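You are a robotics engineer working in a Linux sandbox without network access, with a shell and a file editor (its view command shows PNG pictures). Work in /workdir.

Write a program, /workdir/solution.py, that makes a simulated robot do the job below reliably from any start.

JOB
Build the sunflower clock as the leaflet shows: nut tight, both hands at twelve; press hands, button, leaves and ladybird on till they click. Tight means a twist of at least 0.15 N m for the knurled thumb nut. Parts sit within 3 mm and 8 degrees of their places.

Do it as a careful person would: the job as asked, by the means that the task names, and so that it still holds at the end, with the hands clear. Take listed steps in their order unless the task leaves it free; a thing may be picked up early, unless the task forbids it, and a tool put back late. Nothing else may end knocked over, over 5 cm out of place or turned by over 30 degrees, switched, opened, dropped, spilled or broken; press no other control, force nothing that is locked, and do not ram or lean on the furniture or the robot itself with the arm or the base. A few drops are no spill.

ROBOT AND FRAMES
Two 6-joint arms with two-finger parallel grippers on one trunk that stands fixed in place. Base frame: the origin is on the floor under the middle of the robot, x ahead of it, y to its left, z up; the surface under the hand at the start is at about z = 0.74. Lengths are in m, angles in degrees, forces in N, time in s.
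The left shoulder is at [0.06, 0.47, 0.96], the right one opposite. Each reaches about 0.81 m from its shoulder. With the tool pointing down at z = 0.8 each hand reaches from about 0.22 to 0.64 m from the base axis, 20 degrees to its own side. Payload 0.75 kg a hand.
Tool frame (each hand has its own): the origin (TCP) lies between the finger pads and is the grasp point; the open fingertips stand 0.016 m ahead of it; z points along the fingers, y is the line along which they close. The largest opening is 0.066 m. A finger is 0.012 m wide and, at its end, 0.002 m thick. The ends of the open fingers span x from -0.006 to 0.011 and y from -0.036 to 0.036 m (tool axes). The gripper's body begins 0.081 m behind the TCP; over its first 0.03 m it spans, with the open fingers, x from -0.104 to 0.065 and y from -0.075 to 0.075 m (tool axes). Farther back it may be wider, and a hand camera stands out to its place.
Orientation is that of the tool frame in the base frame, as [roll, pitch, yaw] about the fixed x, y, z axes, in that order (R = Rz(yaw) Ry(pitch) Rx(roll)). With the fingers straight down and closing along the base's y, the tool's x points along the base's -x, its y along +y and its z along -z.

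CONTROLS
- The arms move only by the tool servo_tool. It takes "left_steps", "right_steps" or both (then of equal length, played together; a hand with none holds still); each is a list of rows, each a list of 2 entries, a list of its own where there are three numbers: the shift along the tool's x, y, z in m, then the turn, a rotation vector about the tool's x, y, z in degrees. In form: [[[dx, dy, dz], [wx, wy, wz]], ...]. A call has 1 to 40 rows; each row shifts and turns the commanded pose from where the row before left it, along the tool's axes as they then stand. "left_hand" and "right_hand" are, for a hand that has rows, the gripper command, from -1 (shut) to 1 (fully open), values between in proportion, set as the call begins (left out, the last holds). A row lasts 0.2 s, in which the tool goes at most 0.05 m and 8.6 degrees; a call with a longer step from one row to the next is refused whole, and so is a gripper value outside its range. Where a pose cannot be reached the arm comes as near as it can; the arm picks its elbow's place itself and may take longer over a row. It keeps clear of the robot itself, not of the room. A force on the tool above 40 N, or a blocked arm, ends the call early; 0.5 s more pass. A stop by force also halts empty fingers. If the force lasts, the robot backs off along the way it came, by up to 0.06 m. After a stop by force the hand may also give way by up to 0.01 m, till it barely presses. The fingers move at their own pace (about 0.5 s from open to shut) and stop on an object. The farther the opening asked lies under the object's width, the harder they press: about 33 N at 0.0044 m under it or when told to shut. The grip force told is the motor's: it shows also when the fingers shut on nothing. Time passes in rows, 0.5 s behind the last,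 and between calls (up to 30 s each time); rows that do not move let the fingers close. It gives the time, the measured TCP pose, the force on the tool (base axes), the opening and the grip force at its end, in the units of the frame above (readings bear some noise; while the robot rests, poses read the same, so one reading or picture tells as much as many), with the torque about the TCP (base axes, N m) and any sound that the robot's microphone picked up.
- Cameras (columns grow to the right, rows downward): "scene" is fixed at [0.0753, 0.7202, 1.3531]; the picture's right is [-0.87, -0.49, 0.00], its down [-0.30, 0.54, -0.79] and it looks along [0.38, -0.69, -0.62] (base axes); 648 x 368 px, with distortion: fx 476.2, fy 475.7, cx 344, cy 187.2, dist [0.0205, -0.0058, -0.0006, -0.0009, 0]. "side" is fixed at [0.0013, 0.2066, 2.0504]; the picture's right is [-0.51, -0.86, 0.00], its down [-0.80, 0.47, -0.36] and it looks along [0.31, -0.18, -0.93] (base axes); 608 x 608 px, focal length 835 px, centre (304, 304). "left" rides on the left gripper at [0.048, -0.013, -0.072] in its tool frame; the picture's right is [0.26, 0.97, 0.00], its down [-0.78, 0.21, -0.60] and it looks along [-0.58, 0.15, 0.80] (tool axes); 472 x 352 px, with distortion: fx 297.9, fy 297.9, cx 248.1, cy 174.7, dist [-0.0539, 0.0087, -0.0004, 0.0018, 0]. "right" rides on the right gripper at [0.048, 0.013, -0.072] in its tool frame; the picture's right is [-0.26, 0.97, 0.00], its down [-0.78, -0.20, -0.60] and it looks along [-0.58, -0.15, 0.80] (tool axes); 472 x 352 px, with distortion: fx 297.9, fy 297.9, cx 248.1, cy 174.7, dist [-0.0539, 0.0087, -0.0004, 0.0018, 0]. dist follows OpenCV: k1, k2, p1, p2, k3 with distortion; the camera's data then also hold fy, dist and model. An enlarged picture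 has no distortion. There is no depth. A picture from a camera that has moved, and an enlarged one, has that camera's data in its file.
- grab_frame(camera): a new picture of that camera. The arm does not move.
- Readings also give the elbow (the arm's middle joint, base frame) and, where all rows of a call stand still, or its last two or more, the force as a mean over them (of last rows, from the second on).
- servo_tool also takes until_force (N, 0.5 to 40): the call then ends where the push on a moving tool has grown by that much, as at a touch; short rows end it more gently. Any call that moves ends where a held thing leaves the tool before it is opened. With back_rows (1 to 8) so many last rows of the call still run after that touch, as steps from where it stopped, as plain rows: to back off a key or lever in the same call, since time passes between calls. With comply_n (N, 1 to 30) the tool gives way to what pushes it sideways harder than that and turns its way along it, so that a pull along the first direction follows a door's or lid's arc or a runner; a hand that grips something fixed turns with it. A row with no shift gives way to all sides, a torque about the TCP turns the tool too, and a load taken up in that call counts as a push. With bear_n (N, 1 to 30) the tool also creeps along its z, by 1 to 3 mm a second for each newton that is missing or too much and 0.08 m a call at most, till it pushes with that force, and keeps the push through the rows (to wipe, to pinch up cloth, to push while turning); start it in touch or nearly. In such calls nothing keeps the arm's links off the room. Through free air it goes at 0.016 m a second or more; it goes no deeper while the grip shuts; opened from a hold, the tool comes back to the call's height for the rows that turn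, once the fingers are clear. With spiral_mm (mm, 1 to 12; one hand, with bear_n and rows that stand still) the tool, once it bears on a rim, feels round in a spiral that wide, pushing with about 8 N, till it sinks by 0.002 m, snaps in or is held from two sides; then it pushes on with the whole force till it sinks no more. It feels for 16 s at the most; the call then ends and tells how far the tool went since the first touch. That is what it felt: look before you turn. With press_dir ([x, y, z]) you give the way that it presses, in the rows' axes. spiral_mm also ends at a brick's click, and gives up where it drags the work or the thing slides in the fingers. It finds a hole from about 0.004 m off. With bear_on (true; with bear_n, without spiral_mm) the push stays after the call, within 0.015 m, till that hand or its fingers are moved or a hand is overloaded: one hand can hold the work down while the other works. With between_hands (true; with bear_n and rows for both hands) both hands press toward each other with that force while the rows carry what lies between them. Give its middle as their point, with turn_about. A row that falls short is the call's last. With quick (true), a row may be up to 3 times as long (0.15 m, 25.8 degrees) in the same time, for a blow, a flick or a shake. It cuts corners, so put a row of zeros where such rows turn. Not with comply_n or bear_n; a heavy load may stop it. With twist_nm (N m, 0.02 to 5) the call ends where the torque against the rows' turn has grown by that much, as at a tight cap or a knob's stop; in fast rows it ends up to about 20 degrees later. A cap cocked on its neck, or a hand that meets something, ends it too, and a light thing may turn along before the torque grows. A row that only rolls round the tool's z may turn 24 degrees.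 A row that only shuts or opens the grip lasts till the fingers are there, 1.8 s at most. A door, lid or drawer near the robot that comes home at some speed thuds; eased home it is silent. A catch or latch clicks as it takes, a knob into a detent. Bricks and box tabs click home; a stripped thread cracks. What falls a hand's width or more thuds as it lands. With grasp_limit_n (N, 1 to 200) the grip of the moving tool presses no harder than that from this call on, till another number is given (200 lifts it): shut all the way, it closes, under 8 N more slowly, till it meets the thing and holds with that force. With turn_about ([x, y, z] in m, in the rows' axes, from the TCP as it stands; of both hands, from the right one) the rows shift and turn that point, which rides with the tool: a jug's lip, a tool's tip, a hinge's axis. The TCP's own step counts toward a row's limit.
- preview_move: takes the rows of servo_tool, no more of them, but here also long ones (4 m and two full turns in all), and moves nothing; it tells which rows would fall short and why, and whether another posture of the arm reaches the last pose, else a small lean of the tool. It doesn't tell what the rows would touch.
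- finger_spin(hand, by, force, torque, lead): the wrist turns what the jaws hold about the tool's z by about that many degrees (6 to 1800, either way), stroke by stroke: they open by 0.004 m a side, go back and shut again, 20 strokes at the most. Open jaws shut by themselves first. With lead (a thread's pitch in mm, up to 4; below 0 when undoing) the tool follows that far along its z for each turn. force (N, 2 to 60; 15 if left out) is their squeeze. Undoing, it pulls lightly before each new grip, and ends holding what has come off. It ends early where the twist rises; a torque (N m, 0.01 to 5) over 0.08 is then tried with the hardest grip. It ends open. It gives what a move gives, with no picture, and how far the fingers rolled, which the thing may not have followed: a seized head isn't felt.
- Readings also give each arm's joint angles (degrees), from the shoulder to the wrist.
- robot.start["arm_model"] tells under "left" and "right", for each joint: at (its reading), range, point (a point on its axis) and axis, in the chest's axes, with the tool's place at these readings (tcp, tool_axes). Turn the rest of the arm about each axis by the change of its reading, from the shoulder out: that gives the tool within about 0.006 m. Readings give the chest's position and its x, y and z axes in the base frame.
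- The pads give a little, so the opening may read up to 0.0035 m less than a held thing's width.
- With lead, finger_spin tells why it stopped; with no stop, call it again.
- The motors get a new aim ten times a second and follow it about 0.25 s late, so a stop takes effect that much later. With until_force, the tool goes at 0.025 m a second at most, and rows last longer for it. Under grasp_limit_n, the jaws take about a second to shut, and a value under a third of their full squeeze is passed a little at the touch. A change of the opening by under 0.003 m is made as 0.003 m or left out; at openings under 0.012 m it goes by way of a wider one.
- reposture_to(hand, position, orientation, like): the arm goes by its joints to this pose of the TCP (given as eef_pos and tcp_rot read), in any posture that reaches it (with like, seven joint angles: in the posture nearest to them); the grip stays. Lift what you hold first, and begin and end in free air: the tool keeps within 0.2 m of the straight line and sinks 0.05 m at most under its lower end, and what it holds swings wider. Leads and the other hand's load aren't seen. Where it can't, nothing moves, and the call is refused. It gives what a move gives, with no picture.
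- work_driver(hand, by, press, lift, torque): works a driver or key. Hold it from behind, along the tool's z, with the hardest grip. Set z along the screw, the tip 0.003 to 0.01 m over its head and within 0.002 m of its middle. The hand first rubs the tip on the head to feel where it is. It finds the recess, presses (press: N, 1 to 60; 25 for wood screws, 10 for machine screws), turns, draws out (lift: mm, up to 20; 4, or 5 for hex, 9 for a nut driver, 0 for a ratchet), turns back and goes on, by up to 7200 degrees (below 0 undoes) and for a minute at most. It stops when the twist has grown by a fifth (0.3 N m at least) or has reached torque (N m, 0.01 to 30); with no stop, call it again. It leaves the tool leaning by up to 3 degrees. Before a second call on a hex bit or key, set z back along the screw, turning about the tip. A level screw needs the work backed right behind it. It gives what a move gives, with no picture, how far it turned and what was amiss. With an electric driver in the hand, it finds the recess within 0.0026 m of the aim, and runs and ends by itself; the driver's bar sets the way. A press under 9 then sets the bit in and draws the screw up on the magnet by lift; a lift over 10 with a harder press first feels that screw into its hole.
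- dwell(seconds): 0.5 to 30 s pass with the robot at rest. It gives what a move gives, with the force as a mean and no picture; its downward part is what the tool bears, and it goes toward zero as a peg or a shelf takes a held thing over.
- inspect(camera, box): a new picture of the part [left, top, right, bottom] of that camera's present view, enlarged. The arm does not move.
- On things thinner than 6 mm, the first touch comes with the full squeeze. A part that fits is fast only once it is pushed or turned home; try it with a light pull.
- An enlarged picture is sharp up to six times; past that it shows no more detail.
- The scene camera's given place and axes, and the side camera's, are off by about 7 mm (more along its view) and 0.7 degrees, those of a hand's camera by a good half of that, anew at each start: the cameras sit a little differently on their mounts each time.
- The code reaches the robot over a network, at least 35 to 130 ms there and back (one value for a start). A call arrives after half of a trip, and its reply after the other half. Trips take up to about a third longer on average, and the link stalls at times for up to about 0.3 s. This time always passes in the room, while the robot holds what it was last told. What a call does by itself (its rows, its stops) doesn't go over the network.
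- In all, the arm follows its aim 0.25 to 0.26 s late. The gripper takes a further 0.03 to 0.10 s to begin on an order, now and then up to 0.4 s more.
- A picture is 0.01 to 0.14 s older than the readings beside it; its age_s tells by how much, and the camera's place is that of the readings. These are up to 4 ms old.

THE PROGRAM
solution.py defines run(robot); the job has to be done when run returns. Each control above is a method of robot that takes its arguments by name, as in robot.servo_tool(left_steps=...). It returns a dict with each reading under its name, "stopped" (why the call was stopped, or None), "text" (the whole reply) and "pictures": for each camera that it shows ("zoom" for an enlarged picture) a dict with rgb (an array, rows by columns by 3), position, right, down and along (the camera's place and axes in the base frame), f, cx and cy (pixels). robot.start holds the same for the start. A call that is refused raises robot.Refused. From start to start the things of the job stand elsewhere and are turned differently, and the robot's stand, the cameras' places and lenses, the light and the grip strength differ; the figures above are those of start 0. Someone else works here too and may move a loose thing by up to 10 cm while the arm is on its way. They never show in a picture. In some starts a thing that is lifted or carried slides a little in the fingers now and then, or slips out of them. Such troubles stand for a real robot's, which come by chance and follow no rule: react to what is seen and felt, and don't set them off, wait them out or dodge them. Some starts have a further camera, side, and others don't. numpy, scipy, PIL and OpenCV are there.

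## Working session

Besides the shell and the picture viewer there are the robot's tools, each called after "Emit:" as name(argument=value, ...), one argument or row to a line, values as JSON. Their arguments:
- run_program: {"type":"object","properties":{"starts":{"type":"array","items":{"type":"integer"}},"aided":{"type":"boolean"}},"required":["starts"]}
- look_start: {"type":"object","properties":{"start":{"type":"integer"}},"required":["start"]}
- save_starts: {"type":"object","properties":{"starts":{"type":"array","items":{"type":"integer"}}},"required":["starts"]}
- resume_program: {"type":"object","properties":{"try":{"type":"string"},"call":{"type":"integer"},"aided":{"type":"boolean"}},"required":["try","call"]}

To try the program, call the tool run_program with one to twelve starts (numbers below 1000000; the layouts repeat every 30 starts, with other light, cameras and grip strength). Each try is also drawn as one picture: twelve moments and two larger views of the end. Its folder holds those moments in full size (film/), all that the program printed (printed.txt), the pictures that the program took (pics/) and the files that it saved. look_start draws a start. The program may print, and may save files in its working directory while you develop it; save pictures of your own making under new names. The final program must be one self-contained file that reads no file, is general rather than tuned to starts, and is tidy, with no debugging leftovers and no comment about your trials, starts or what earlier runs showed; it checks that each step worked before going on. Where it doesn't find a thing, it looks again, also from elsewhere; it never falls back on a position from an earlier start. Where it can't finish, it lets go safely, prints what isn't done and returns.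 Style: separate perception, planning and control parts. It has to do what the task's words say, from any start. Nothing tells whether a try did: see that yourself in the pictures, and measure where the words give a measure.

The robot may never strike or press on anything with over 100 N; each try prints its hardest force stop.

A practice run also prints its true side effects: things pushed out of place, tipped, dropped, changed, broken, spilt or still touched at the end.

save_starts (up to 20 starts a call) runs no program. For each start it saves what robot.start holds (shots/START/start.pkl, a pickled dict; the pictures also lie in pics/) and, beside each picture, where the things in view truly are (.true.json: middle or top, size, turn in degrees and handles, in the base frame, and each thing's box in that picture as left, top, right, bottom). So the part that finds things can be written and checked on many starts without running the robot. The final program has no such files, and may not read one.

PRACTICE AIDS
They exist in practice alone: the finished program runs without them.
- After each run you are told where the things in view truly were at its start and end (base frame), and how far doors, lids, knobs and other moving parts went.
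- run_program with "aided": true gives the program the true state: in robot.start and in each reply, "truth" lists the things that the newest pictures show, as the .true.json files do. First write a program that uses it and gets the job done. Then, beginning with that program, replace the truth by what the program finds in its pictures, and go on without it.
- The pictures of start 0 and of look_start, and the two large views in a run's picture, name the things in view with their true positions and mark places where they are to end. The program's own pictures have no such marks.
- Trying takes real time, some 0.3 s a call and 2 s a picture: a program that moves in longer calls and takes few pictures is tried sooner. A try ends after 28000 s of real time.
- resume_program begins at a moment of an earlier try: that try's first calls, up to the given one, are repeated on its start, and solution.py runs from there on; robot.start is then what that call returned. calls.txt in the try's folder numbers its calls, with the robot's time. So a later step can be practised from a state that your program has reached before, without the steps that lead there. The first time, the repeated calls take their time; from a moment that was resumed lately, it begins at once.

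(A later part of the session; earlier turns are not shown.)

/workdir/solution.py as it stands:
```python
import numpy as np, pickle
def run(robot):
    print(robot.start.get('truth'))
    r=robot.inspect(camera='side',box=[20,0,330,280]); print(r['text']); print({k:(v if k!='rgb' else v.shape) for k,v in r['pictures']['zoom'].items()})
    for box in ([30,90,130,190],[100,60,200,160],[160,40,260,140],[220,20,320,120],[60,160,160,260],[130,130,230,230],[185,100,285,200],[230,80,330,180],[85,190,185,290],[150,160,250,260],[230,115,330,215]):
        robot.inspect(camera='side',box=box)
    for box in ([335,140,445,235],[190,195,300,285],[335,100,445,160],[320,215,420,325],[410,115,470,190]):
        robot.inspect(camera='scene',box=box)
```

View /workdir/tmp/m1.png

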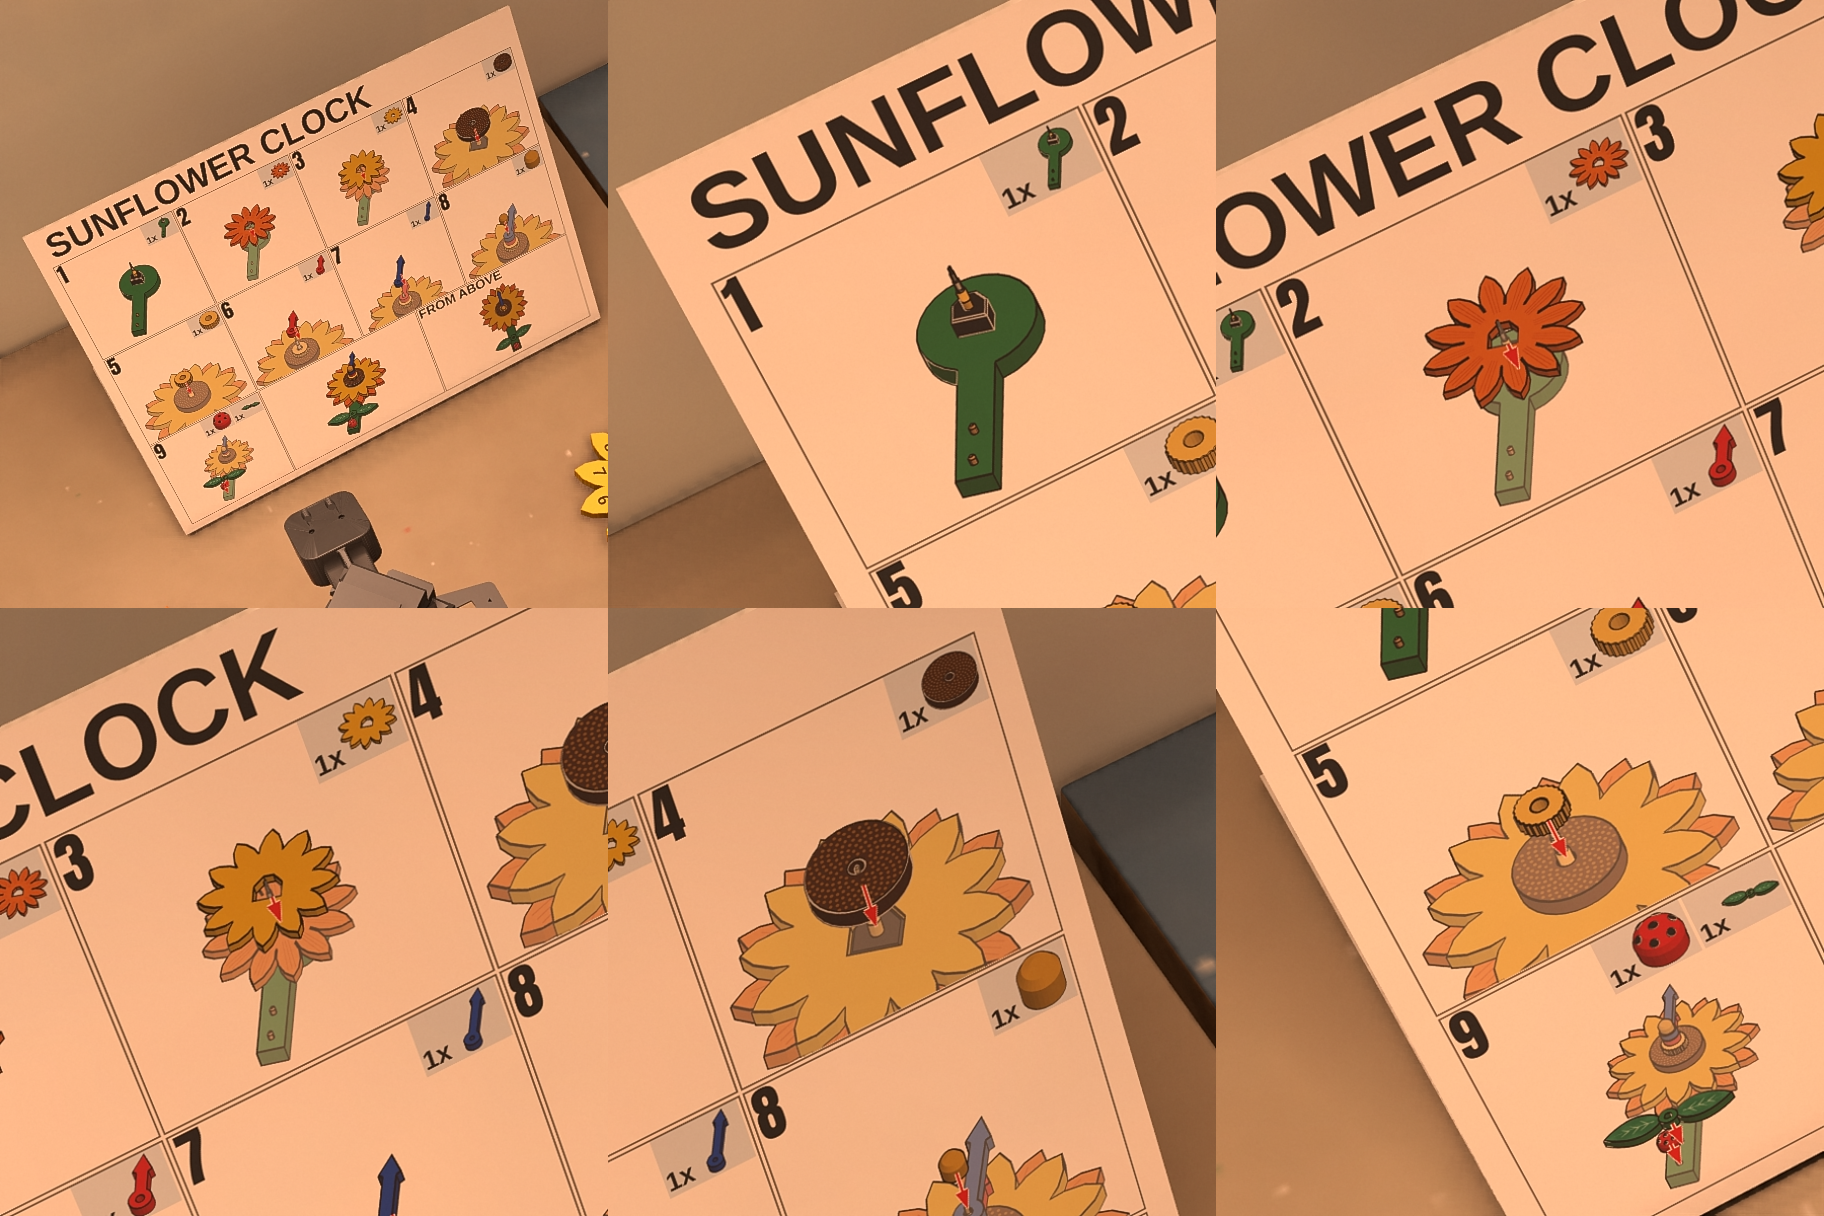

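View /workdir/tmp/m2.png

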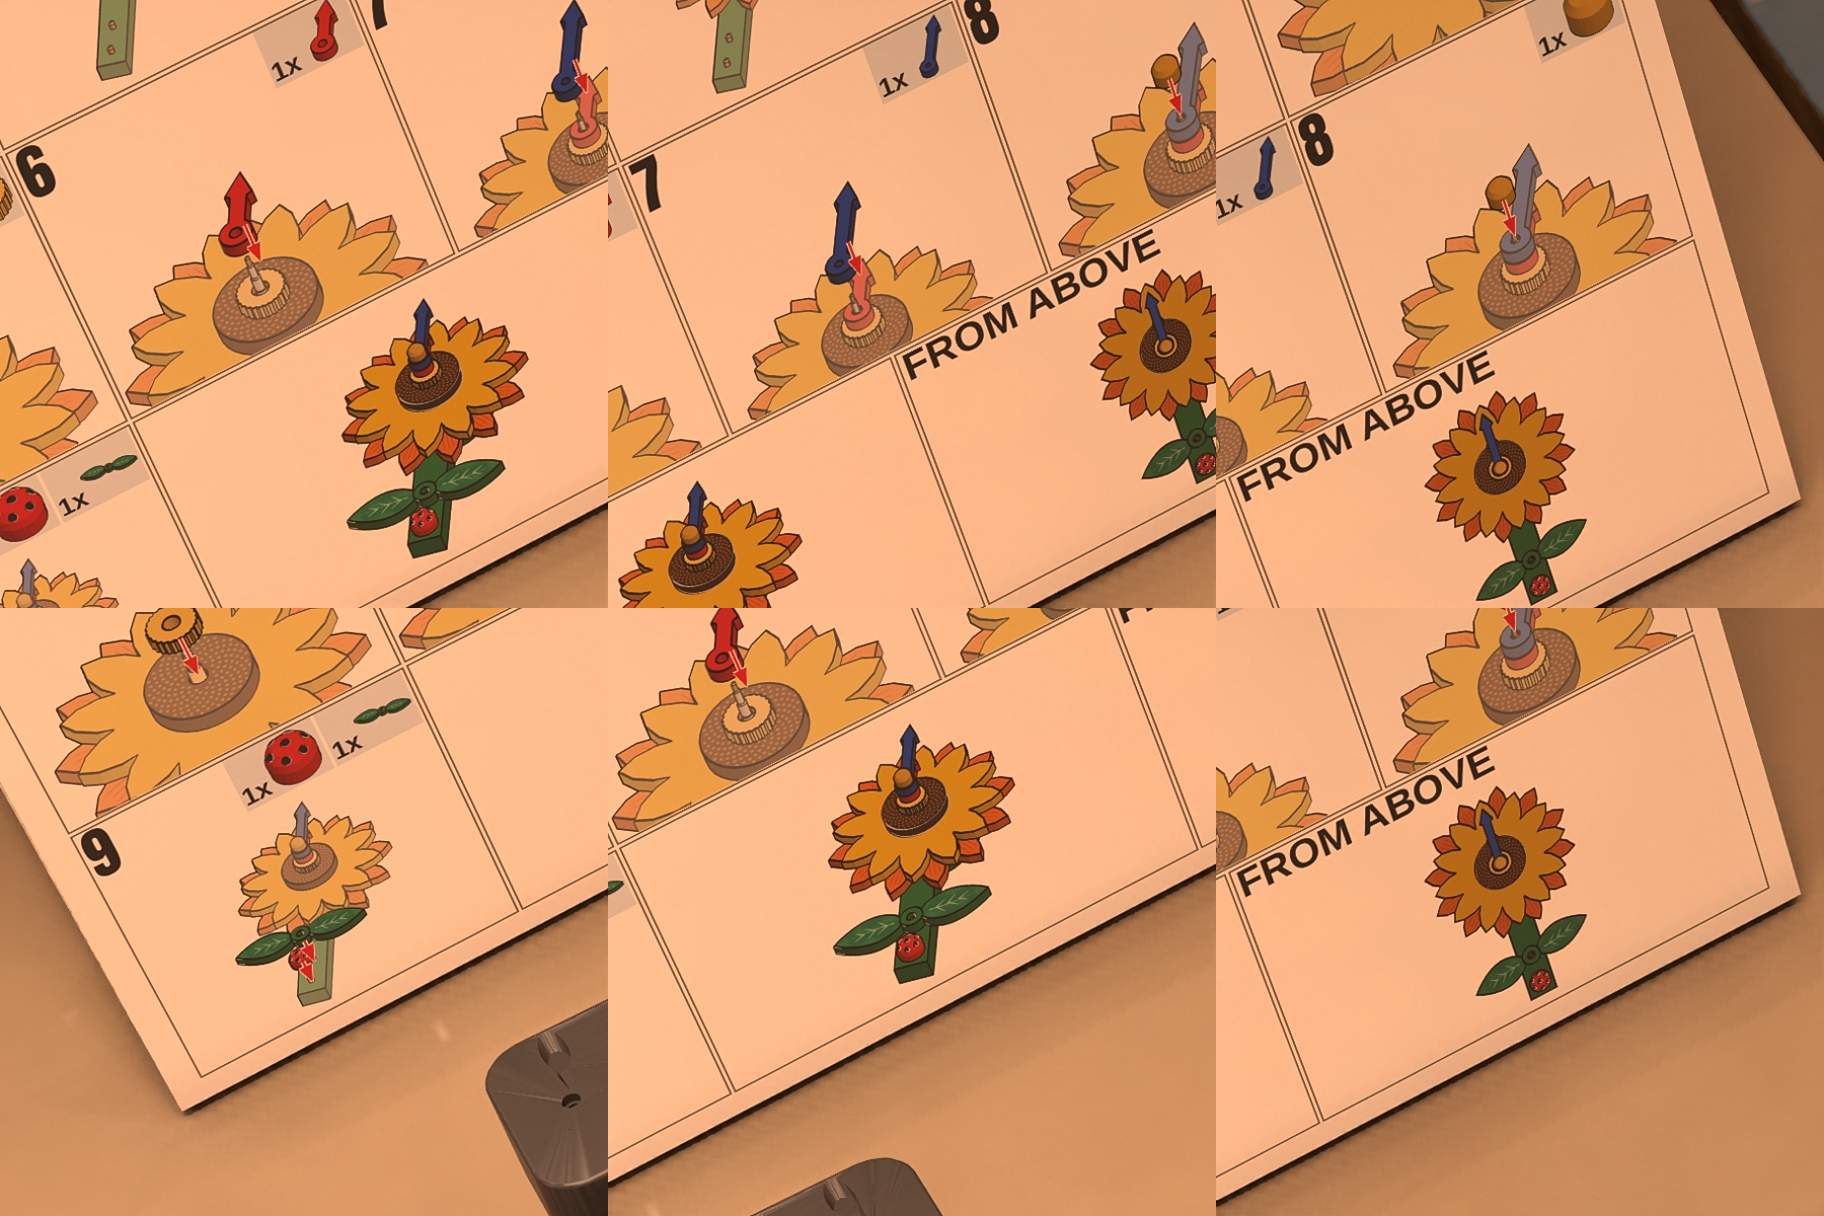

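View /workdir/tmp/m3.png

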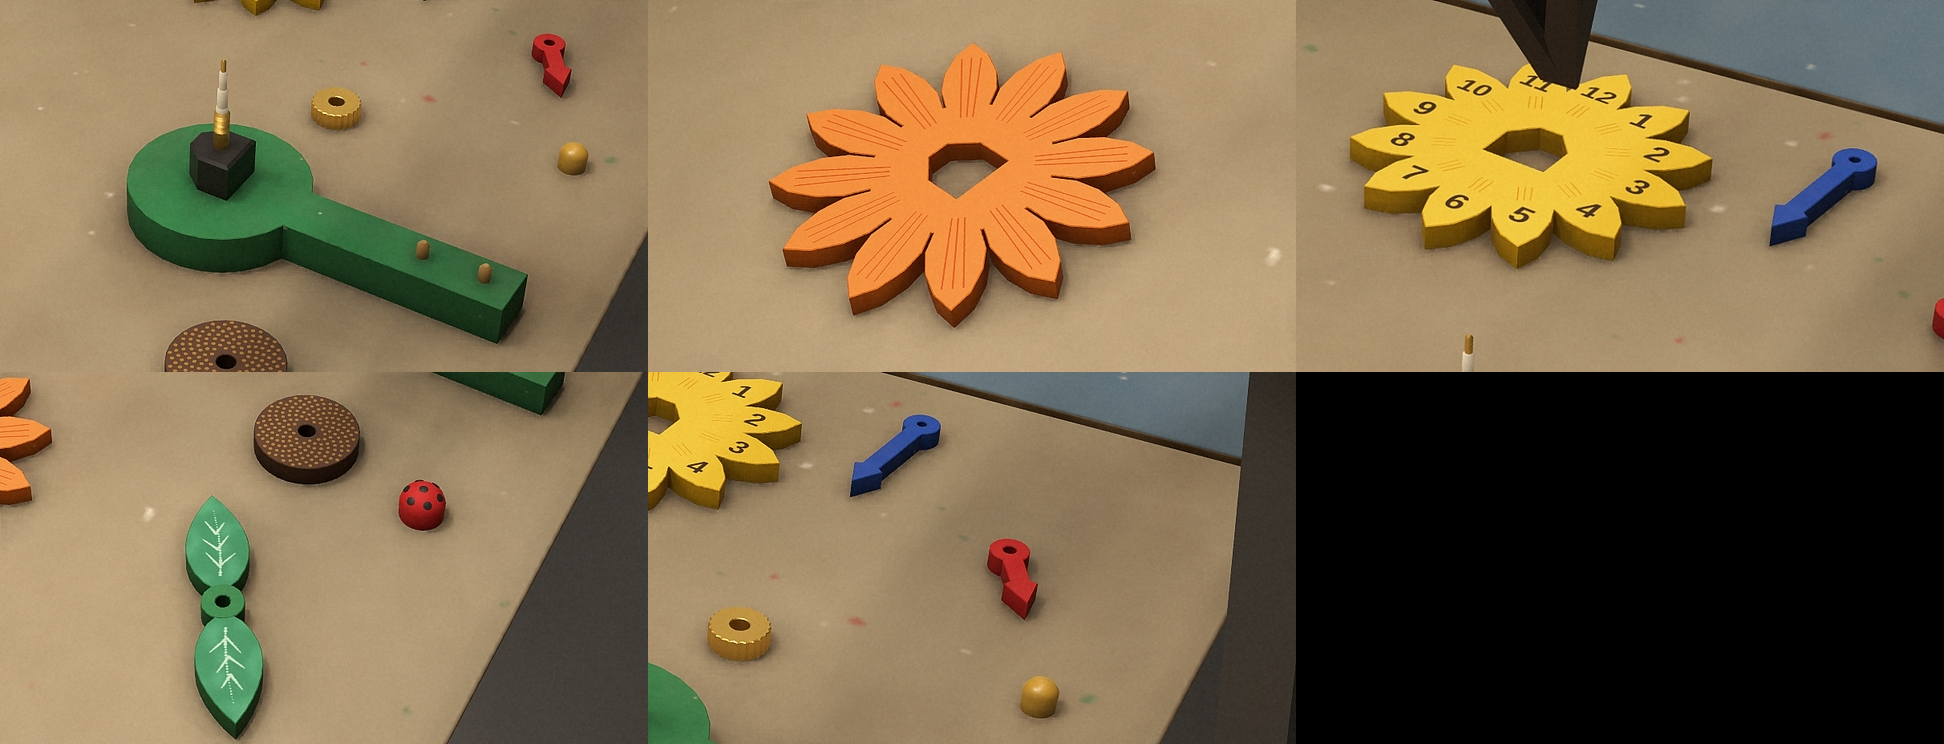

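```bash
cd /workdir; python3 - <<'E'
import json,glob,pickle,numpy as np
for s in range(40):
    T={}
    for f in glob.glob(f'shots/{s}/pics/*.true.json'):
        for t in json.load(open(f))['things']: T[t['name']]=t
    st=pickle.load(open(f'shots/{s}/start.pkl','rb'))
    am=st['arm_model']; ch=np.array(st['chest position'])
    L=np.array(am['left']['point'][1])+ch; R=np.array(am['right']['point'][1])+ch
    t=T['clock stalk']; a=np.radians(t['yaw']); u=np.array([-np.sin(a),np.cos(a)])
    head=np.array(t['centre'][:2])+u*0.057; foot=np.array(t['centre'][:2])-u*0.09
    d=lambda p:f"{np.hypot(*(p[:2]-L[:2])):.2f}/{np.hypot(*(p[:2]-R[:2])):.2f}"
    print(s,L.round(2),R[1].round(2),'head',d(head),'foot',d(foot),' '.join(f"{n[:4]} {d(np.array(t['centre']))}" for n,t in list(T.items())[1:10]))
for s in range(40):
    st=pickle.load(open(f'shots/{s}/start.pkl','rb'))
    print(s,[(k,v['rgb'].shape[:2],round(v['f']),np.round(v['position'],2).tolist() if k in('scene','side') else '') for k,v in st['pictures'].items()])
E
```

```text
0 [0.06 0.47 0.96] -0.47 head 0.53/0.63 foot 0.44/0.57 larg 0.50/0.88 numb 0.77/0.52 seed 0.41/0.70 knur 0.60/0.53 shor 0.65/0.40 long 0.75/0.41 cent 0.56/0.45 leaf 0.31/0.80 foam 0.35/0.68
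1 [0.06 0.47 0.96] -0.47 head 0.56/0.62 foot 0.49/0.55 larg 0.55/0.81 numb 0.76/0.57 seed 0.32/0.80 knur 0.57/0.49 shor 0.76/0.44 long 0.65/0.38 cent 0.36/0.66 leaf 0.41/0.70 foam 0.44/0.89
2 [0.06 0.47 0.96] -0.47 head 0.58/0.73 foot 0.48/0.65 larg 0.55/0.95 numb 0.83/0.64 seed 0.64/0.63 knur 0.70/0.75 shor 0.72/0.55 long 0.68/0.44 cent 0.41/0.76 leaf 0.38/0.86 foam 0.36/0.75
3 [0.06 0.47 0.96] -0.47 head 0.55/0.64 foot 0.46/0.59 larg 0.41/0.81 numb 0.73/0.56 seed 0.62/0.75 knur 0.59/0.51 shor 0.64/0.42 long 0.71/0.35 cent 0.55/0.50 leaf 0.30/0.72 foam 0.25/0.90
4 [0.06 0.47 0.96] -0.47 head 0.75/0.59 foot 0.62/0.54 larg 0.58/0.75 numb 0.92/0.49 seed 0.53/0.52 knur 0.69/0.35 shor 0.75/0.37 long 0.84/0.31 cent 0.43/0.59 leaf 0.31/0.74 foam 0.43/0.74
5 [0.06 0.47 0.96] -0.47 head 0.57/0.60 foot 0.50/0.52 larg 0.48/0.82 numb 0.82/0.52 seed 0.68/0.63 knur 0.58/0.44 shor 0.66/0.38 long 0.77/0.35 cent 0.64/0.46 leaf 0.29/0.77 foam 0.43/0.65
6 [0.06 0.47 0.96] -0.47 head 0.65/0.65 foot 0.56/0.56 larg 0.58/0.83 numb 0.88/0.59 seed 0.46/0.67 knur 0.72/0.60 shor 0.66/0.44 long 0.81/0.34 cent 0.79/0.66 leaf 0.36/0.81 foam 0.50/0.54
7 [0.06 0.47 0.96] -0.47 head 0.51/0.60 foot 0.39/0.72 larg 0.54/0.89 numb 0.80/0.65 seed 0.68/0.79 knur 0.67/0.59 shor 0.58/0.52 long 0.78/0.48 cent 0.67/0.50 leaf 0.31/0.86 foam 0.58/0.67
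8 [0.06 0.47 0.96] -0.47 head 0.46/0.58 foot 0.53/0.66 larg 0.52/0.85 numb 0.78/0.57 seed 0.60/0.72 knur 0.57/0.49 shor 0.61/0.50 long 0.71/0.43 cent 0.72/0.73 leaf 0.30/0.80 foam 0.67/0.63
9 [0.06 0.47 0.96] -0.47 head 0.54/0.64 foot 0.43/0.60 larg 0.45/0.83 numb 0.83/0.40 seed 0.70/0.51 knur 0.64/0.55 shor 0.55/0.47 long 0.65/0.38 cent 0.57/0.50 leaf 0.28/0.77 foam 0.65/0.68
10 [0.06 0.47 0.96] -0.47 head 0.60/0.68 foot 0.51/0.60 larg 0.46/0.84 numb 0.84/0.53 seed 0.45/0.58 knur 0.66/0.56 shor 0.61/0.40 long 0.68/0.48 cent 0.61/0.49 leaf 0.34/0.75 foam 0.63/0.79
11 [0.06 0.47 0.96] -0.47 head 0.55/0.63 foot 0.47/0.56 larg 0.50/0.88 numb 0.75/0.60 seed 0.25/0.83 knur 0.64/0.54 shor 0.73/0.44 long 0.68/0.36 cent 0.60/0.48 leaf 0.38/0.72 foam 0.40/0.63
12 [0.06 0.47 0.96] -0.47 head 0.44/0.80 foot 0.36/0.70 larg 0.49/1.00 numb 0.65/0.68 seed 0.55/0.84 knur 0.49/0.56 shor 0.62/0.45 long 0.61/0.41 cent 0.34/0.67 leaf 0.22/0.88 foam 0.31/0.91
13 [0.06 0.47 0.96] -0.47 head 0.51/0.75 foot 0.40/0.69 larg 0.51/0.94 numb 0.77/0.64 seed 0.66/0.78 knur 0.49/0.61 shor 0.58/0.55 long 0.67/0.50 cent 0.63/0.52 leaf 0.36/0.88 foam 0.32/0.99
14 [0.06 0.47 0.96] -0.47 head 0.45/0.63 foot 0.55/0.69 larg 0.49/0.94 numb 0.79/0.53 seed 0.40/0.75 knur 0.66/0.58 shor 0.57/0.51 long 0.67/0.40 cent 0.51/0.49 leaf 0.30/0.75 foam 0.63/0.65
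15 [0.06 0.47 0.96] -0.47 head 0.58/0.68 foot 0.49/0.60 larg 0.47/0.89 numb 0.76/0.59 seed 0.43/0.69 knur 0.56/0.49 shor 0.68/0.46 long 0.72/0.41 cent 0.63/0.42 leaf 0.27/0.78 foam 0.31/0.86
16 [0.06 0.47 0.96] -0.47 head 0.53/0.71 foot 0.45/0.62 larg 0.48/0.96 numb 0.70/0.60 seed 0.36/0.82 knur 0.53/0.54 shor 0.52/0.50 long 0.61/0.42 cent 0.62/0.51 leaf 0.25/0.82 foam 0.38/0.76
17 [0.06 0.47 0.96] -0.47 head 0.47/0.70 foot 0.40/0.62 larg 0.47/0.97 numb 0.67/0.61 seed 0.37/0.84 knur 0.50/0.57 shor 0.55/0.50 long 0.66/0.41 cent 0.45/0.80 leaf 0.29/0.96 foam 0.30/0.78
18 [0.06 0.47 0.96] -0.47 head 0.48/0.56 foot 0.53/0.66 larg 0.52/0.85 numb 0.75/0.54 seed 0.61/0.68 knur 0.62/0.51 shor 0.62/0.40 long 0.86/0.44 cent 0.69/0.77 leaf 0.28/0.80 foam 0.38/0.80
19 [0.06 0.47 0.96] -0.47 head 0.64/0.65 foot 0.54/0.56 larg 0.58/0.83 numb 0.84/0.55 seed 0.40/0.69 knur 0.67/0.49 shor 0.76/0.43 long 0.66/0.41 cent 0.59/0.46 leaf 0.32/0.82 foam 0.44/0.79
20 [0.06 0.47 0.96] -0.47 head 0.62/0.62 foot 0.52/0.55 larg 0.56/0.85 numb 0.80/0.61 seed 0.44/0.65 knur 0.67/0.55 shor 0.65/0.41 long 0.68/0.47 cent 0.67/0.71 leaf 0.30/0.82 foam 0.65/0.78
21 [0.06 0.47 0.96] -0.47 head 0.54/0.50 foot 0.59/0.60 larg 0.51/0.80 numb 0.80/0.50 seed 0.31/0.84 knur 0.69/0.69 shor 0.66/0.37 long 0.77/0.31 cent 0.40/0.73 leaf 0.37/0.69 foam 0.52/0.66
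22 [0.06 0.47 0.96] -0.47 head 0.50/0.71 foot 0.58/0.57 larg 0.35/0.84 numb 0.72/0.48 seed 0.54/0.94 knur 0.57/0.47 shor 0.64/0.34 long 0.73/0.34 cent 0.60/0.72 leaf 0.28/0.74 foam 0.41/0.65
23 [0.06 0.47 0.96] -0.47 head 0.46/0.68 foot 0.53/0.79 larg 0.46/0.92 numb 0.73/0.62 seed 0.46/0.55 knur 0.68/0.50 shor 0.58/0.58 long 0.57/0.52 cent 0.65/0.41 leaf 0.25/0.83 foam 0.34/0.89
24 [0.06 0.47 0.96] -0.47 head 0.62/0.69 foot 0.52/0.60 larg 0.55/0.94 numb 0.83/0.66 seed 0.48/0.73 knur 0.64/0.54 shor 0.70/0.46 long 0.75/0.41 cent 0.67/0.61 leaf 0.37/0.89 foam 0.68/0.85
25 [0.06 0.47 0.96] -0.47 head 0.64/0.60 foot 0.56/0.52 larg 0.51/0.80 numb 0.83/0.50 seed 0.78/0.72 knur 0.65/0.46 shor 0.75/0.35 long 0.85/0.33 cent 0.77/0.61 leaf 0.44/0.67 foam 0.60/0.70
26 [0.06 0.47 0.96] -0.47 head 0.69/0.65 foot 0.59/0.56 larg 0.62/0.86 numb 0.89/0.60 seed 0.53/0.71 knur 0.75/0.54 shor 0.74/0.44 long 0.84/0.43 cent 0.63/0.48 leaf 0.39/0.72 foam 0.77/0.61
27 [0.06 0.47 0.96] -0.47 head 0.56/0.65 foot 0.67/0.53 larg 0.50/0.90 numb 0.83/0.61 seed 0.44/0.70 knur 0.67/0.75 shor 0.63/0.47 long 0.78/0.44 cent 0.50/0.74 leaf 0.29/0.88 foam 0.49/0.56
28 [0.06 0.47 0.96] -0.47 head 0.64/0.64 foot 0.75/0.73 larg 0.61/0.84 numb 0.84/0.63 seed 0.49/0.75 knur 0.58/0.54 shor 0.71/0.50 long 0.80/0.49 cent 0.47/0.61 leaf 0.35/0.88 foam 0.39/0.73
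29 [0.06 0.47 0.96] -0.47 head 0.51/0.72 foot 0.63/0.81 larg 0.53/0.93 numb 0.77/0.62 seed 0.53/0.56 knur 0.59/0.65 shor 0.65/0.52 long 0.71/0.45 cent 0.44/0.78 leaf 0.33/0.90 foam 0.43/0.65
30 [0.06 0.47 0.96] -0.47 head 0.53/0.63 foot 0.44/0.57 larg 0.50/0.88 numb 0.77/0.52 seed 0.41/0.69 knur 0.60/0.53 shor 0.65/0.40 long 0.75/0.41 cent 0.56/0.45 leaf 0.31/0.80 foam 0.35/0.68
31 [0.06 0.47 0.96] -0.47 head 0.56/0.62 foot 0.48/0.55 larg 0.55/0.81 numb 0.76/0.57 seed 0.32/0.80 knur 0.57/0.49 shor 0.76/0.44 long 0.65/0.38 cent 0.35/0.66 leaf 0.41/0.70 foam 0.44/0.89
32 [0.06 0.47 0.96] -0.47 head 0.58/0.73 foot 0.48/0.65 larg 0.55/0.95 numb 0.83/0.64 seed 0.64/0.63 knur 0.70/0.75 shor 0.72/0.55 long 0.68/0.44 cent 0.41/0.76 leaf 0.38/0.86 foam 0.36/0.75
33 [0.06 0.47 0.96] -0.47 head 0.55/0.64 foot 0.46/0.59 larg 0.41/0.81 numb 0.73/0.56 seed 0.62/0.75 knur 0.59/0.51 shor 0.64/0.42 long 0.71/0.35 cent 0.55/0.50 leaf 0.30/0.72 foam 0.25/0.90
34 [0.06 0.47 0.96] -0.47 head 0.75/0.59 foot 0.62/0.54 larg 0.58/0.75 numb 0.92/0.49 seed 0.53/0.52 knur 0.69/0.35 shor 0.75/0.37 long 0.84/0.31 cent 0.43/0.59 leaf 0.31/0.74 foam 0.43/0.74
35 [0.06 0.47 0.96] -0.47 head 0.57/0.60 foot 0.50/0.52 larg 0.48/0.82 numb 0.82/0.52 seed 0.68/0.63 knur 0.58/0.44 shor 0.66/0.38 long 0.77/0.35 cent 0.64/0.46 leaf 0.29/0.77 foam 0.43/0.65
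36 [0.06 0.47 0.96] -0.47 head 0.65/0.65 foot 0.56/0.56 larg 0.58/0.83 numb 0.88/0.59 seed 0.46/0.67 knur 0.72/0.60 shor 0.66/0.44 long 0.81/0.34 cent 0.79/0.66 leaf 0.36/0.81 foam 0.50/0.54
37 [0.06 0.47 0.96] -0.47 head 0.51/0.60 foot 0.39/0.72 larg 0.54/0.89 numb 0.80/0.65 seed 0.68/0.79 knur 0.67/0.59 shor 0.58/0.52 long 0.78/0.48 cent 0.67/0.50 leaf 0.31/0.86 foam 0.58/0.67
38 [0.06 0.47 0.96] -0.47 head 0.46/0.58 foot 0.53/0.66 larg 0.52/0.85 numb 0.78/0.57 seed 0.60/0.72 knur 0.57/0.49 shor 0.61/0.50 long 0.71/0.43 cent 0.72/0.73 leaf 0.30/0.80 foam 0.67/0.63
39 [0.06 0.47 0.96] -0.47 head 0.54/0.64 foot 0.43/0.60 larg 0.45/0.83 numb 0.83/0.40 seed 0.70/0.51 knur 0.64/0.55 shor 0.55/0.47 long 0.65/0.38 cent 0.57/0.50 leaf 0.28/0.77 foam 0.65/0.68
0 [('scene', (368, 648), 476, [0.08, 0.72, 1.35]), ('right', (352, 472), 298, ''), ('left', (352, 472), 298, ''), ('side', (608, 608), 835, [0.0, 0.21, 2.05])]
1 [('scene', (368, 648), 413, [0.75, -0.28, 1.59]), ('right', (352, 472), 298, ''), ('left', (352, 472), 298, ''), ('side', (608, 608), 835, [-0.06, 0.22, 2.06])]
2 [('scene', (368, 648), 480, [0.08, 0.76, 1.38]), ('right', (352, 472), 298, ''), ('left', (352, 472), 298, ''), ('side', (608, 608), 651, [0.08, 0.05, 1.73])]
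3 [('scene', (368, 648), 419, [0.21, 0.67, 1.54]), ('right', (352, 472), 298, ''), ('left', (352, 472), 298, ''), ('side', (608, 608), 692, [0.01, 0.05, 1.71])]
4 [('scene', (368, 648), 436, [0.2, 0.75, 1.4]), ('right', (352, 472), 298, ''), ('left', (352, 472), 298, ''), ('side', (608, 608), 835, [-0.16, -0.08, 2.11])]
5 [('scene', (368, 648), 451, [-0.08, -0.31, 1.66]), ('right', (352, 472), 298, ''), ('left', (352, 472), 298, ''), ('side', (608, 608), 835, [-0.08, 0.14, 2.1])]
6 [('scene', (368, 648), 450, [0.18, 0.78, 1.37]), ('right', (352, 472), 298, ''), ('left', (352, 472), 298, ''), ('side', (608, 608), 625, [0.3, -0.33, 1.77])]
7 [('scene', (368, 648), 412, [0.81, -0.41, 1.5]), ('right', (352, 472), 298, ''), ('left', (352, 472), 298, ''), ('side', (608, 608), 642, [0.21, 0.15, 1.74])]
8 [('scene', (368, 648), 451, [0.6, 0.59, 1.55]), ('right', (352, 472), 298, ''), ('left', (352, 472), 298, ''), ('side', (608, 608), 670, [0.07, 0.07, 1.73])]
9 [('scene', (368, 648), 465, [-0.02, -0.44, 1.6]), ('right', (352, 472), 298, ''), ('left', (352, 472), 298, ''), ('side', (608, 608), 835, [-0.13, 0.06, 2.06])]
10 [('scene', (368, 648), 475, [0.09, 0.72, 1.34]), ('right', (352, 472), 298, ''), ('left', (352, 472), 298, ''), ('side', (608, 608), 803, [0.18, -0.0, 1.77])]
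11 [('scene', (368, 648), 517, [0.15, -0.64, 1.38]), ('right', (352, 472), 298, ''), ('left', (352, 472), 298, ''), ('side', (608, 608), 589, [0.17, 0.09, 1.79])]
12 [('scene', (368, 648), 488, [0.21, 0.89, 1.43]), ('right', (352, 472), 298, ''), ('left', (352, 472), 298, ''), ('side', (608, 608), 529, [0.11, 0.32, 1.76])]
13 [('scene', (368, 648), 457, [0.21, 0.9, 1.39]), ('right', (352, 472), 298, ''), ('left', (352, 472), 298, ''), ('side', (608, 608), 695, [0.18, 0.26, 1.79])]
14 [('scene', (368, 648), 426, [0.58, 0.72, 1.5]), ('right', (352, 472), 298, ''), ('left', (352, 472), 298, ''), ('side', (608, 608), 750, [0.17, 0.1, 1.8])]
15 [('scene', (368, 648), 412, [-0.0, -0.31, 1.64]), ('right', (352, 472), 298, ''), ('left', (352, 472), 298, ''), ('side', (608, 608), 543, [0.2, 0.36, 1.76])]
16 [('scene', (368, 648), 467, [0.01, -0.37, 1.55]), ('right', (352, 472), 298, ''), ('left', (352, 472), 298, ''), ('side', (608, 608), 593, [0.25, 0.15, 1.8])]
17 [('scene', (368, 648), 413, [0.27, 0.78, 1.5]), ('right', (352, 472), 298, ''), ('left', (352, 472), 298, ''), ('side', (608, 608), 787, [0.43, -0.09, 2.1])]
18 [('scene', (368, 648), 517, [0.07, -0.84, 1.7]), ('right', (352, 472), 298, ''), ('left', (352, 472), 298, ''), ('side', (608, 608), 618, [0.48, -0.01, 1.77])]
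19 [('scene', (368, 648), 456, [0.53, 0.56, 1.61]), ('right', (352, 472), 298, ''), ('left', (352, 472), 298, ''), ('side', (608, 608), 688, [0.29, -0.24, 1.76])]
20 [('scene', (368, 648), 517, [0.28, -0.65, 1.35]), ('right', (352, 472), 298, ''), ('left', (352, 472), 298, ''), ('side', (608, 608), 835, [0.16, 0.14, 2.1])]
21 [('scene', (368, 648), 517, [0.06, -0.71, 1.34]), ('right', (352, 472), 298, ''), ('left', (352, 472), 298, ''), ('side', (608, 608), 590, [0.17, -0.12, 1.79])]
22 [('scene', (368, 648), 502, [-0.19, -0.45, 1.36]), ('right', (352, 472), 298, ''), ('left', (352, 472), 298, ''), ('side', (608, 608), 810, [-0.03, 0.37, 2.03])]
23 [('scene', (368, 648), 517, [0.07, -0.29, 1.62]), ('right', (352, 472), 298, ''), ('left', (352, 472), 298, ''), ('side', (608, 608), 660, [0.69, 0.27, 1.72])]
24 [('scene', (368, 648), 410, [0.13, 0.64, 1.56]), ('right', (352, 472), 298, ''), ('left', (352, 472), 298, ''), ('side', (608, 608), 629, [0.67, -0.07, 1.79])]
25 [('scene', (368, 648), 471, [0.29, -0.72, 1.45]), ('right', (352, 472), 298, ''), ('left', (352, 472), 298, ''), ('side', (608, 608), 746, [0.13, 0.32, 2.06])]
26 [('scene', (368, 648), 517, [0.07, 0.86, 1.61]), ('right', (352, 472), 298, ''), ('left', (352, 472), 298, ''), ('side', (608, 608), 577, [0.6, 0.03, 1.76])]
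27 [('scene', (368, 648), 434, [0.67, -0.61, 1.42]), ('right', (352, 472), 298, ''), ('left', (352, 472), 298, ''), ('side', (608, 608), 835, [0.14, -0.2, 2.07])]
28 [('scene', (368, 648), 517, [0.19, -0.67, 1.35]), ('right', (352, 472), 298, ''), ('left', (352, 472), 298, ''), ('side', (608, 608), 730, [0.14, 0.17, 1.77])]
29 [('scene', (368, 648), 431, [0.14, 0.79, 1.38]), ('right', (352, 472), 298, ''), ('left', (352, 472), 298, ''), ('side', (608, 608), 562, [0.31, 0.25, 1.78])]
30 [('scene', (368, 648), 420, [0.17, 0.72, 1.41]), ('right', (352, 472), 298, ''), ('left', (352, 472), 298, ''), ('side', (608, 608), 711, [0.1, 0.0, 1.72])]
31 [('scene', (368, 648), 517, [0.14, -0.42, 1.61]), ('right', (352, 472), 298, ''), ('left', (352, 472), 298, ''), ('side', (608, 608), 598, [0.11, 0.26, 1.73])]
32 [('scene', (368, 648), 496, [0.3, 0.83, 1.39]), ('right', (352, 472), 298, ''), ('left', (352, 472), 298, ''), ('side', (608, 608), 564, [0.3, -0.12, 1.77])]
33 [('scene', (368, 648), 424, [0.73, -0.25, 1.62]), ('right', (352, 472), 298, ''), ('left', (352, 472), 298, ''), ('side', (608, 608), 823, [0.07, -0.23, 2.06])]
34 [('scene', (368, 648), 517, [0.14, -0.78, 1.48]), ('right', (352, 472), 298, ''), ('left', (352, 472), 298, ''), ('side', (608, 608), 835, [-0.05, 0.01, 2.15])]
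35 [('scene', (368, 648), 516, [-0.14, -0.4, 1.58]), ('right', (352, 472), 298, ''), ('left', (352, 472), 298, ''), ('side', (608, 608), 835, [0.01, 0.04, 2.13])]
36 [('scene', (368, 648), 517, [0.08, 0.72, 1.92]), ('right', (352, 472), 298, ''), ('left', (352, 472), 298, ''), ('side', (608, 608), 604, [0.25, 0.0, 1.83])]
37 [('scene', (368, 648), 517, [0.18, -0.62, 1.37]), ('right', (352, 472), 298, ''), ('left', (352, 472), 298, ''), ('side', (608, 608), 633, [0.29, -0.01, 1.76])]
38 [('scene', (368, 648), 426, [0.6, -0.62, 1.4]), ('right', (352, 472), 298, ''), ('left', (352, 472), 298, ''), ('side', (608, 608), 658, [0.07, 0.22, 1.72])]
39 [('scene', (368, 648), 505, [0.21, -0.74, 1.38]), ('right', (352, 472), 298, ''), ('left', (352, 472), 298, ''), ('side', (608, 608), 591, [0.07, -0.2, 1.74])]
```

```bash
cd /workdir; python3 - <<'E'
import json,glob,collections
S=collections.defaultdict(set)
for f in glob.glob('shots/*/pics/*.true.json'):
    for t in json.load(open(f))['things']: S[t['name']].add((tuple(t['size']),tuple(t['foot_top_z']),t['tilt'], tuple(k for k in t if k not in('name','centre','size','yaw','tilt','foot_top_z','box'))))
for k,v in S.items(): print(k,v)
E
cat > dev/xbase.py <<'E'
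import numpy as np, pickle, time, cv2
from scipy.spatial.transform import Rotation as Rot
LOG=[]
class X:
    def __init__(s,robot):
        s.r=robot; s.last=robot.start; s.log=[('start',{},robot.start)]
    def call(s,name,**kw):
        t=time.time(); r=getattr(s.r,name)(**kw); r=dict(r); r['_dt']=time.time()-t
        if 'left_eef_pos' in r: s.last=r
        q=dict(r)
        if 'pictures' in q: q['pictures']={k:{a:(b if a!='rgb' else cv2.imencode('.png',b[...,::-1])[1]) for a,b in v.items()} for k,v in r['pictures'].items()}
        s.log.append((name,kw,q)); return r
    def pose(s,h):
        return np.array(s.last[h+'_eef_pos']),Rot.from_euler('xyz',s.last[h+'_tcp_rot'],degrees=True).as_matrix()
    def rows(s,p0,R0,p1,R1,step=0.04,ang=8):
        w=Rot.from_matrix(R0.T@R1).as_rotvec()
        n=int(max(1,np.ceil(np.linalg.norm(p1-p0)/step),np.ceil(np.degrees(np.linalg.norm(w))/ang)))
        out=[];R=R0
        for i in range(n):
            out.append([(R.T@(p1-p0)/n).tolist(),np.degrees(w/n).tolist()]); R=R@Rot.from_rotvec(w/n).as_matrix()
        return out
    def go(s,h,p,R=None,**kw):
        p0,R0=s.pose(h)
        if R is None: R=R0
        return s.call('servo_tool',**{h+'_steps':s.rows(p0,R0,np.array(p,float),R,step=kw.pop('step',0.04))},**kw)
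    def save(s):
        s.log[0]=('start',{},{k:v for k,v in s.log[0][2].items() if k!='pictures'})
        pickle.dump(s.log,open('log.pkl','wb'))
def down(yaw=0,tilt=0):
    return Rot.from_euler('z',yaw,degrees=True).as_matrix()@Rot.from_euler('y',-tilt,degrees=True).as_matrix()@np.diag([-1.,1,-1])
E
cat > dev/e1.py <<'E'
def run(robot):
    x=X(robot)
    def show(tag,r,h='left'): print(tag,r['clock'],r[h+'_eef_pos'],r[h+'_tcp_rot'],r[h+'_contact_force'],r[h+'_joint angles'],r['stopped'],list(r.get('pictures',{})),round(r['_dt'],2))
    r=x.go('left',[0.36,0.17,0.86],down()); print(r['text']); show('go',r)
    Z=[[0,0,0],[0,0,0]]
    for i in range(2): show('zero',x.call('servo_tool',left_steps=[Z]))
    for ax in range(3):
        for sg in (1,1,1,1,1,1,-1,-1,-1,-1,-1,-1):
            d=[0,0,0]; d[ax]=0.001*sg
            show(f'ax{ax} {sg}',x.call('servo_tool',left_steps=[[d,[0,0,0]]]))
    r=x.call('dwell',seconds=1); print(r['text'])
    r=x.call('grab_frame',camera='left'); print(r['text'],r['_dt'])
    r=x.call('inspect',camera='left',box=[170,110,330,230]); print(r['text'],r['_dt'],r.keys())
    r=x.call('preview_move',left_steps=[[[-0.3,-0.1,0],[0,0,0]]]); print(r)
    for g in (0.5,0,-0.5,-1):
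        r=x.call('servo_tool',left_steps=[Z],left_hand=g); print(g,r['left_finger_gap'],r['left_gripper_force'],r['clock'])
        x.call('grab_frame',camera='left')
    x.save()
E
cat dev/xbase.py dev/e1.py > solution.py
```

```text
clock stalk {((0.091, 0.205, 0.095), (0.74, 0.835), 0, ())}
large petal ring {((0.158, 0.158, 0.011), (0.74, 0.751), 0, ())}
numbered petal ring {((0.148, 0.148, 0.011), (0.74, 0.751), 0, ())}
seed disc {((0.056, 0.056, 0.012), (0.74, 0.752), 0, ())}
knurled thumb nut {((0.027, 0.027, 0.01), (0.74, 0.75), 0, ())}
short hour hand {((0.018, 0.05, 0.01), (0.74, 0.749), 0, ())}
long minute hand {((0.018, 0.073, 0.01), (0.74, 0.749), 0, ())}
centre button {((0.015, 0.015, 0.014), (0.74, 0.753), 0, ())}
leaf pair {((0.136, 0.043, 0.012), (0.74, 0.752), 0, ())}
foam ladybird {((0.023, 0.023, 0.018), (0.74, 0.758), 0, ())}
spire {((0.017, 0.017, 0.036), (0.74, 0.776), 0, ())}
onion dome {((0.055, 0.052, 0.06), (0.74, 0.8), 0, ())}
leaflet {((0.42, 0.193, 0.265), (0.74, 1.005), 0, ())}
pavilion roof {((0.147, 0.147, 0.046), (0.74, 0.786), 0, ())}
flower urn {((0.037, 0.035, 0.072), (0.74, 0.812), 0, ())}
lotus petal {((0.055, 0.057, 0.082), (0.745, 0.831), 3, ())}
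```

Emit:
run_program(
  starts=[0],
  aided=true,
)

```text
start 0: the program ran to its end; ended at 40 s after 51 calls; force stops 0; side effects: none; picture: runs/005_start0/film.png
truly, at the start (base frame, m): clock stalk middle [0.336, 0.065, 0.787], turned -93.0 degrees; large petal ring middle [0.523, 0.279, 0.745], turned -100.0 degrees; numbered petal ring middle [0.485, -0.177, 0.745], turned 172.0 degrees; seed disc middle [0.336, 0.168, 0.746], turned -102.0 degrees; knurled thumb nut middle [0.376, -0.042, 0.745], turned 170.0 degrees; short hour hand middle [0.286, -0.139, 0.745], turned 30.0 degrees; long minute hand middle [0.371, -0.207, 0.745], turned -9.0 degrees; centre button middle [0.248, -0.061, 0.747], turned 34.0 degrees; leaf pair middle [0.318, 0.29, 0.746], turned -66.0 degrees; foam ladybird middle [0.263, 0.183, 0.749], turned -142.0 degrees; spire middle [0.282, 0.435, 0.758], turned -90.0 degrees
truly, at the end (base frame, m): clock stalk middle [0.336, 0.065, 0.787], turned -93.0 degrees; large petal ring middle [0.523, 0.279, 0.745], turned -100.0 degrees; numbered petal ring middle [0.485, -0.177, 0.745], turned 172.0 degrees; seed disc middle [0.336, 0.168, 0.746], turned -102.0 degrees; knurled thumb nut middle [0.376, -0.042, 0.745], turned 170.0 degrees; short hour hand middle [0.286, -0.139, 0.745], turned 30.0 degrees; long minute hand middle [0.371, -0.207, 0.745], turned -9.0 degrees; centre button middle [0.248, -0.061, 0.747], turned 34.0 degrees; leaf pair middle [0.318, 0.29, 0.746], turned -66.0 degrees; foam ladybird middle [0.263, 0.183, 0.749], turned -142.0 degrees; spire middle [0.282, 0.435, 0.758], turned -90.0 degrees; onion dome middle [0.332, 0.505, 0.77], turned -90.0 degrees; pavilion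 roof middle [0.482, 0.495, 0.763], turned -86.0 degrees; leaflet middle [0.747, -0.008, 0.873], turned -90.0 degrees
e, 'text': 'left hand would fall short: row 1 (row 1: joint 2 at its end (1 is at the shoulder); short by 0.131 m and 0.0 degrees; no clear posture reaches the last pose from here)', 'left hand would fall short': 'row 1 (row 1: joint 2 at its end (1 is at the shoulder); short by 0.131 m and 0.0 degrees; no clear posture reaches the last pose from here)', 'truth': [{'name': 'clock stalk', 'centre': [0.336, 0.065, 0.787], 'size': [0.091, 0.205, 0.095], 'yaw': -93.0, 'tilt': 0, 'foot_top_z': [0.74, 0.835]}, {'name': 'large petal ring', 'centre': [0.523, 0.279, 0.745], 'size': [0.158, 0.158, 0.011], 'yaw': -100.0, 'tilt': 0, 'foot_top_z': [0.74, 0.751]}, {'name': 'numbered petal ring', 'centre': [0.485, -0.177, 0.745], 'size': [0.148, 0.148, 0.011], 'yaw': 172.0, 'tilt': 0, 'foot_top_z': [0.74, 0.751]}, {'name': 'seed disc', 'centre': [0.336, 0.168, 0.746], 'size': [0.056, 0.056, 0.012], 'yaw': -102.0, 'tilt': 0, 'foot_top_z': [0.74, 0.752]}, {'name': 'knurled thumb nut', 'centre': [0.376, -0.042, 0.745], 'size': [0.027, 0.027, 0.01], 'yaw': 170.0, 'tilt': 0, 'foot_top_z': [0.74, 0.75]}, {'name': 'short hour hand', 'centre': [0.286, -0.139, 0.745], 'size': [0.018, 0.05, 0.01], 'yaw': 30.0, 'tilt': 0, 'foot_top_z': [0.74, 0.749]}, {'name': 'long minute hand', 'centre': [0.371, -0.207, 0.745], 'size': [0.018, 0.073, 0.01], 'yaw': -9.0, 'tilt': 0, 'foot_top_z': [0.74, 0.749]}, {'name': 'centre button', 'centre': [0.248, -0.061, 0.747], 'size': [0.015, 0.015, 0.014], 'yaw': 34.0, 'tilt': 0, 'foot_top_z': [0.74, 0.753]}, {'name': 'leaf pair', 'centre': [0.318, 0.29, 0.746], 'size': [0.136, 0.043, 0.012], 'yaw': -66.0, 'tilt': 0, 'foot_top_z': [0.74, 0.752]}, {'name':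 'foam ladybird', 'centre': [0.263, 0.183, 0.749], 'size': [0.023, 0.023, 0.018], 'yaw': -142.0, 'tilt': 0, 'foot_top_z': [0.74, 0.758]}, {'name': 'spire', 'centre': [0.282, 0.435, 0.758], 'size': [0.017, 0.017, 0.036], 'yaw': -90.0, 'tilt': 0, 'foot_top_z': [0.74, 0.776]}, {'name': 'onion dome', 'centre': [0.332, 0.505, 0.77], 'size': [0.055, 0.052, 0.06], 'yaw': -90.0, 'tilt': 0, 'foot_top_z': [0.74, 0.8]}, {'name': 'pavilion roof', 'centre': [0.482, 0.495, 0.763], 'size': [0.147, 0.147, 0.046], 'yaw': -86.0, 'tilt': 0, 'foot_top_z': [0.74, 0.786]}, {'name': 'leaflet', 'centre': [0.747, -0.008, 0.873], 'size': [0.42, 0.193, 0.265], 'yaw': -90.0, 'tilt': 0, 'foot_top_z': [0.74, 1.005]}], 'pictures': {}, '_dt': 0.11620306968688965}
0.5 0.05 0.1 36.3
0 0.033 0.1 37.5
-0.5 0.016 0.1 38.6
-1 0.0 25.8 39.6
```

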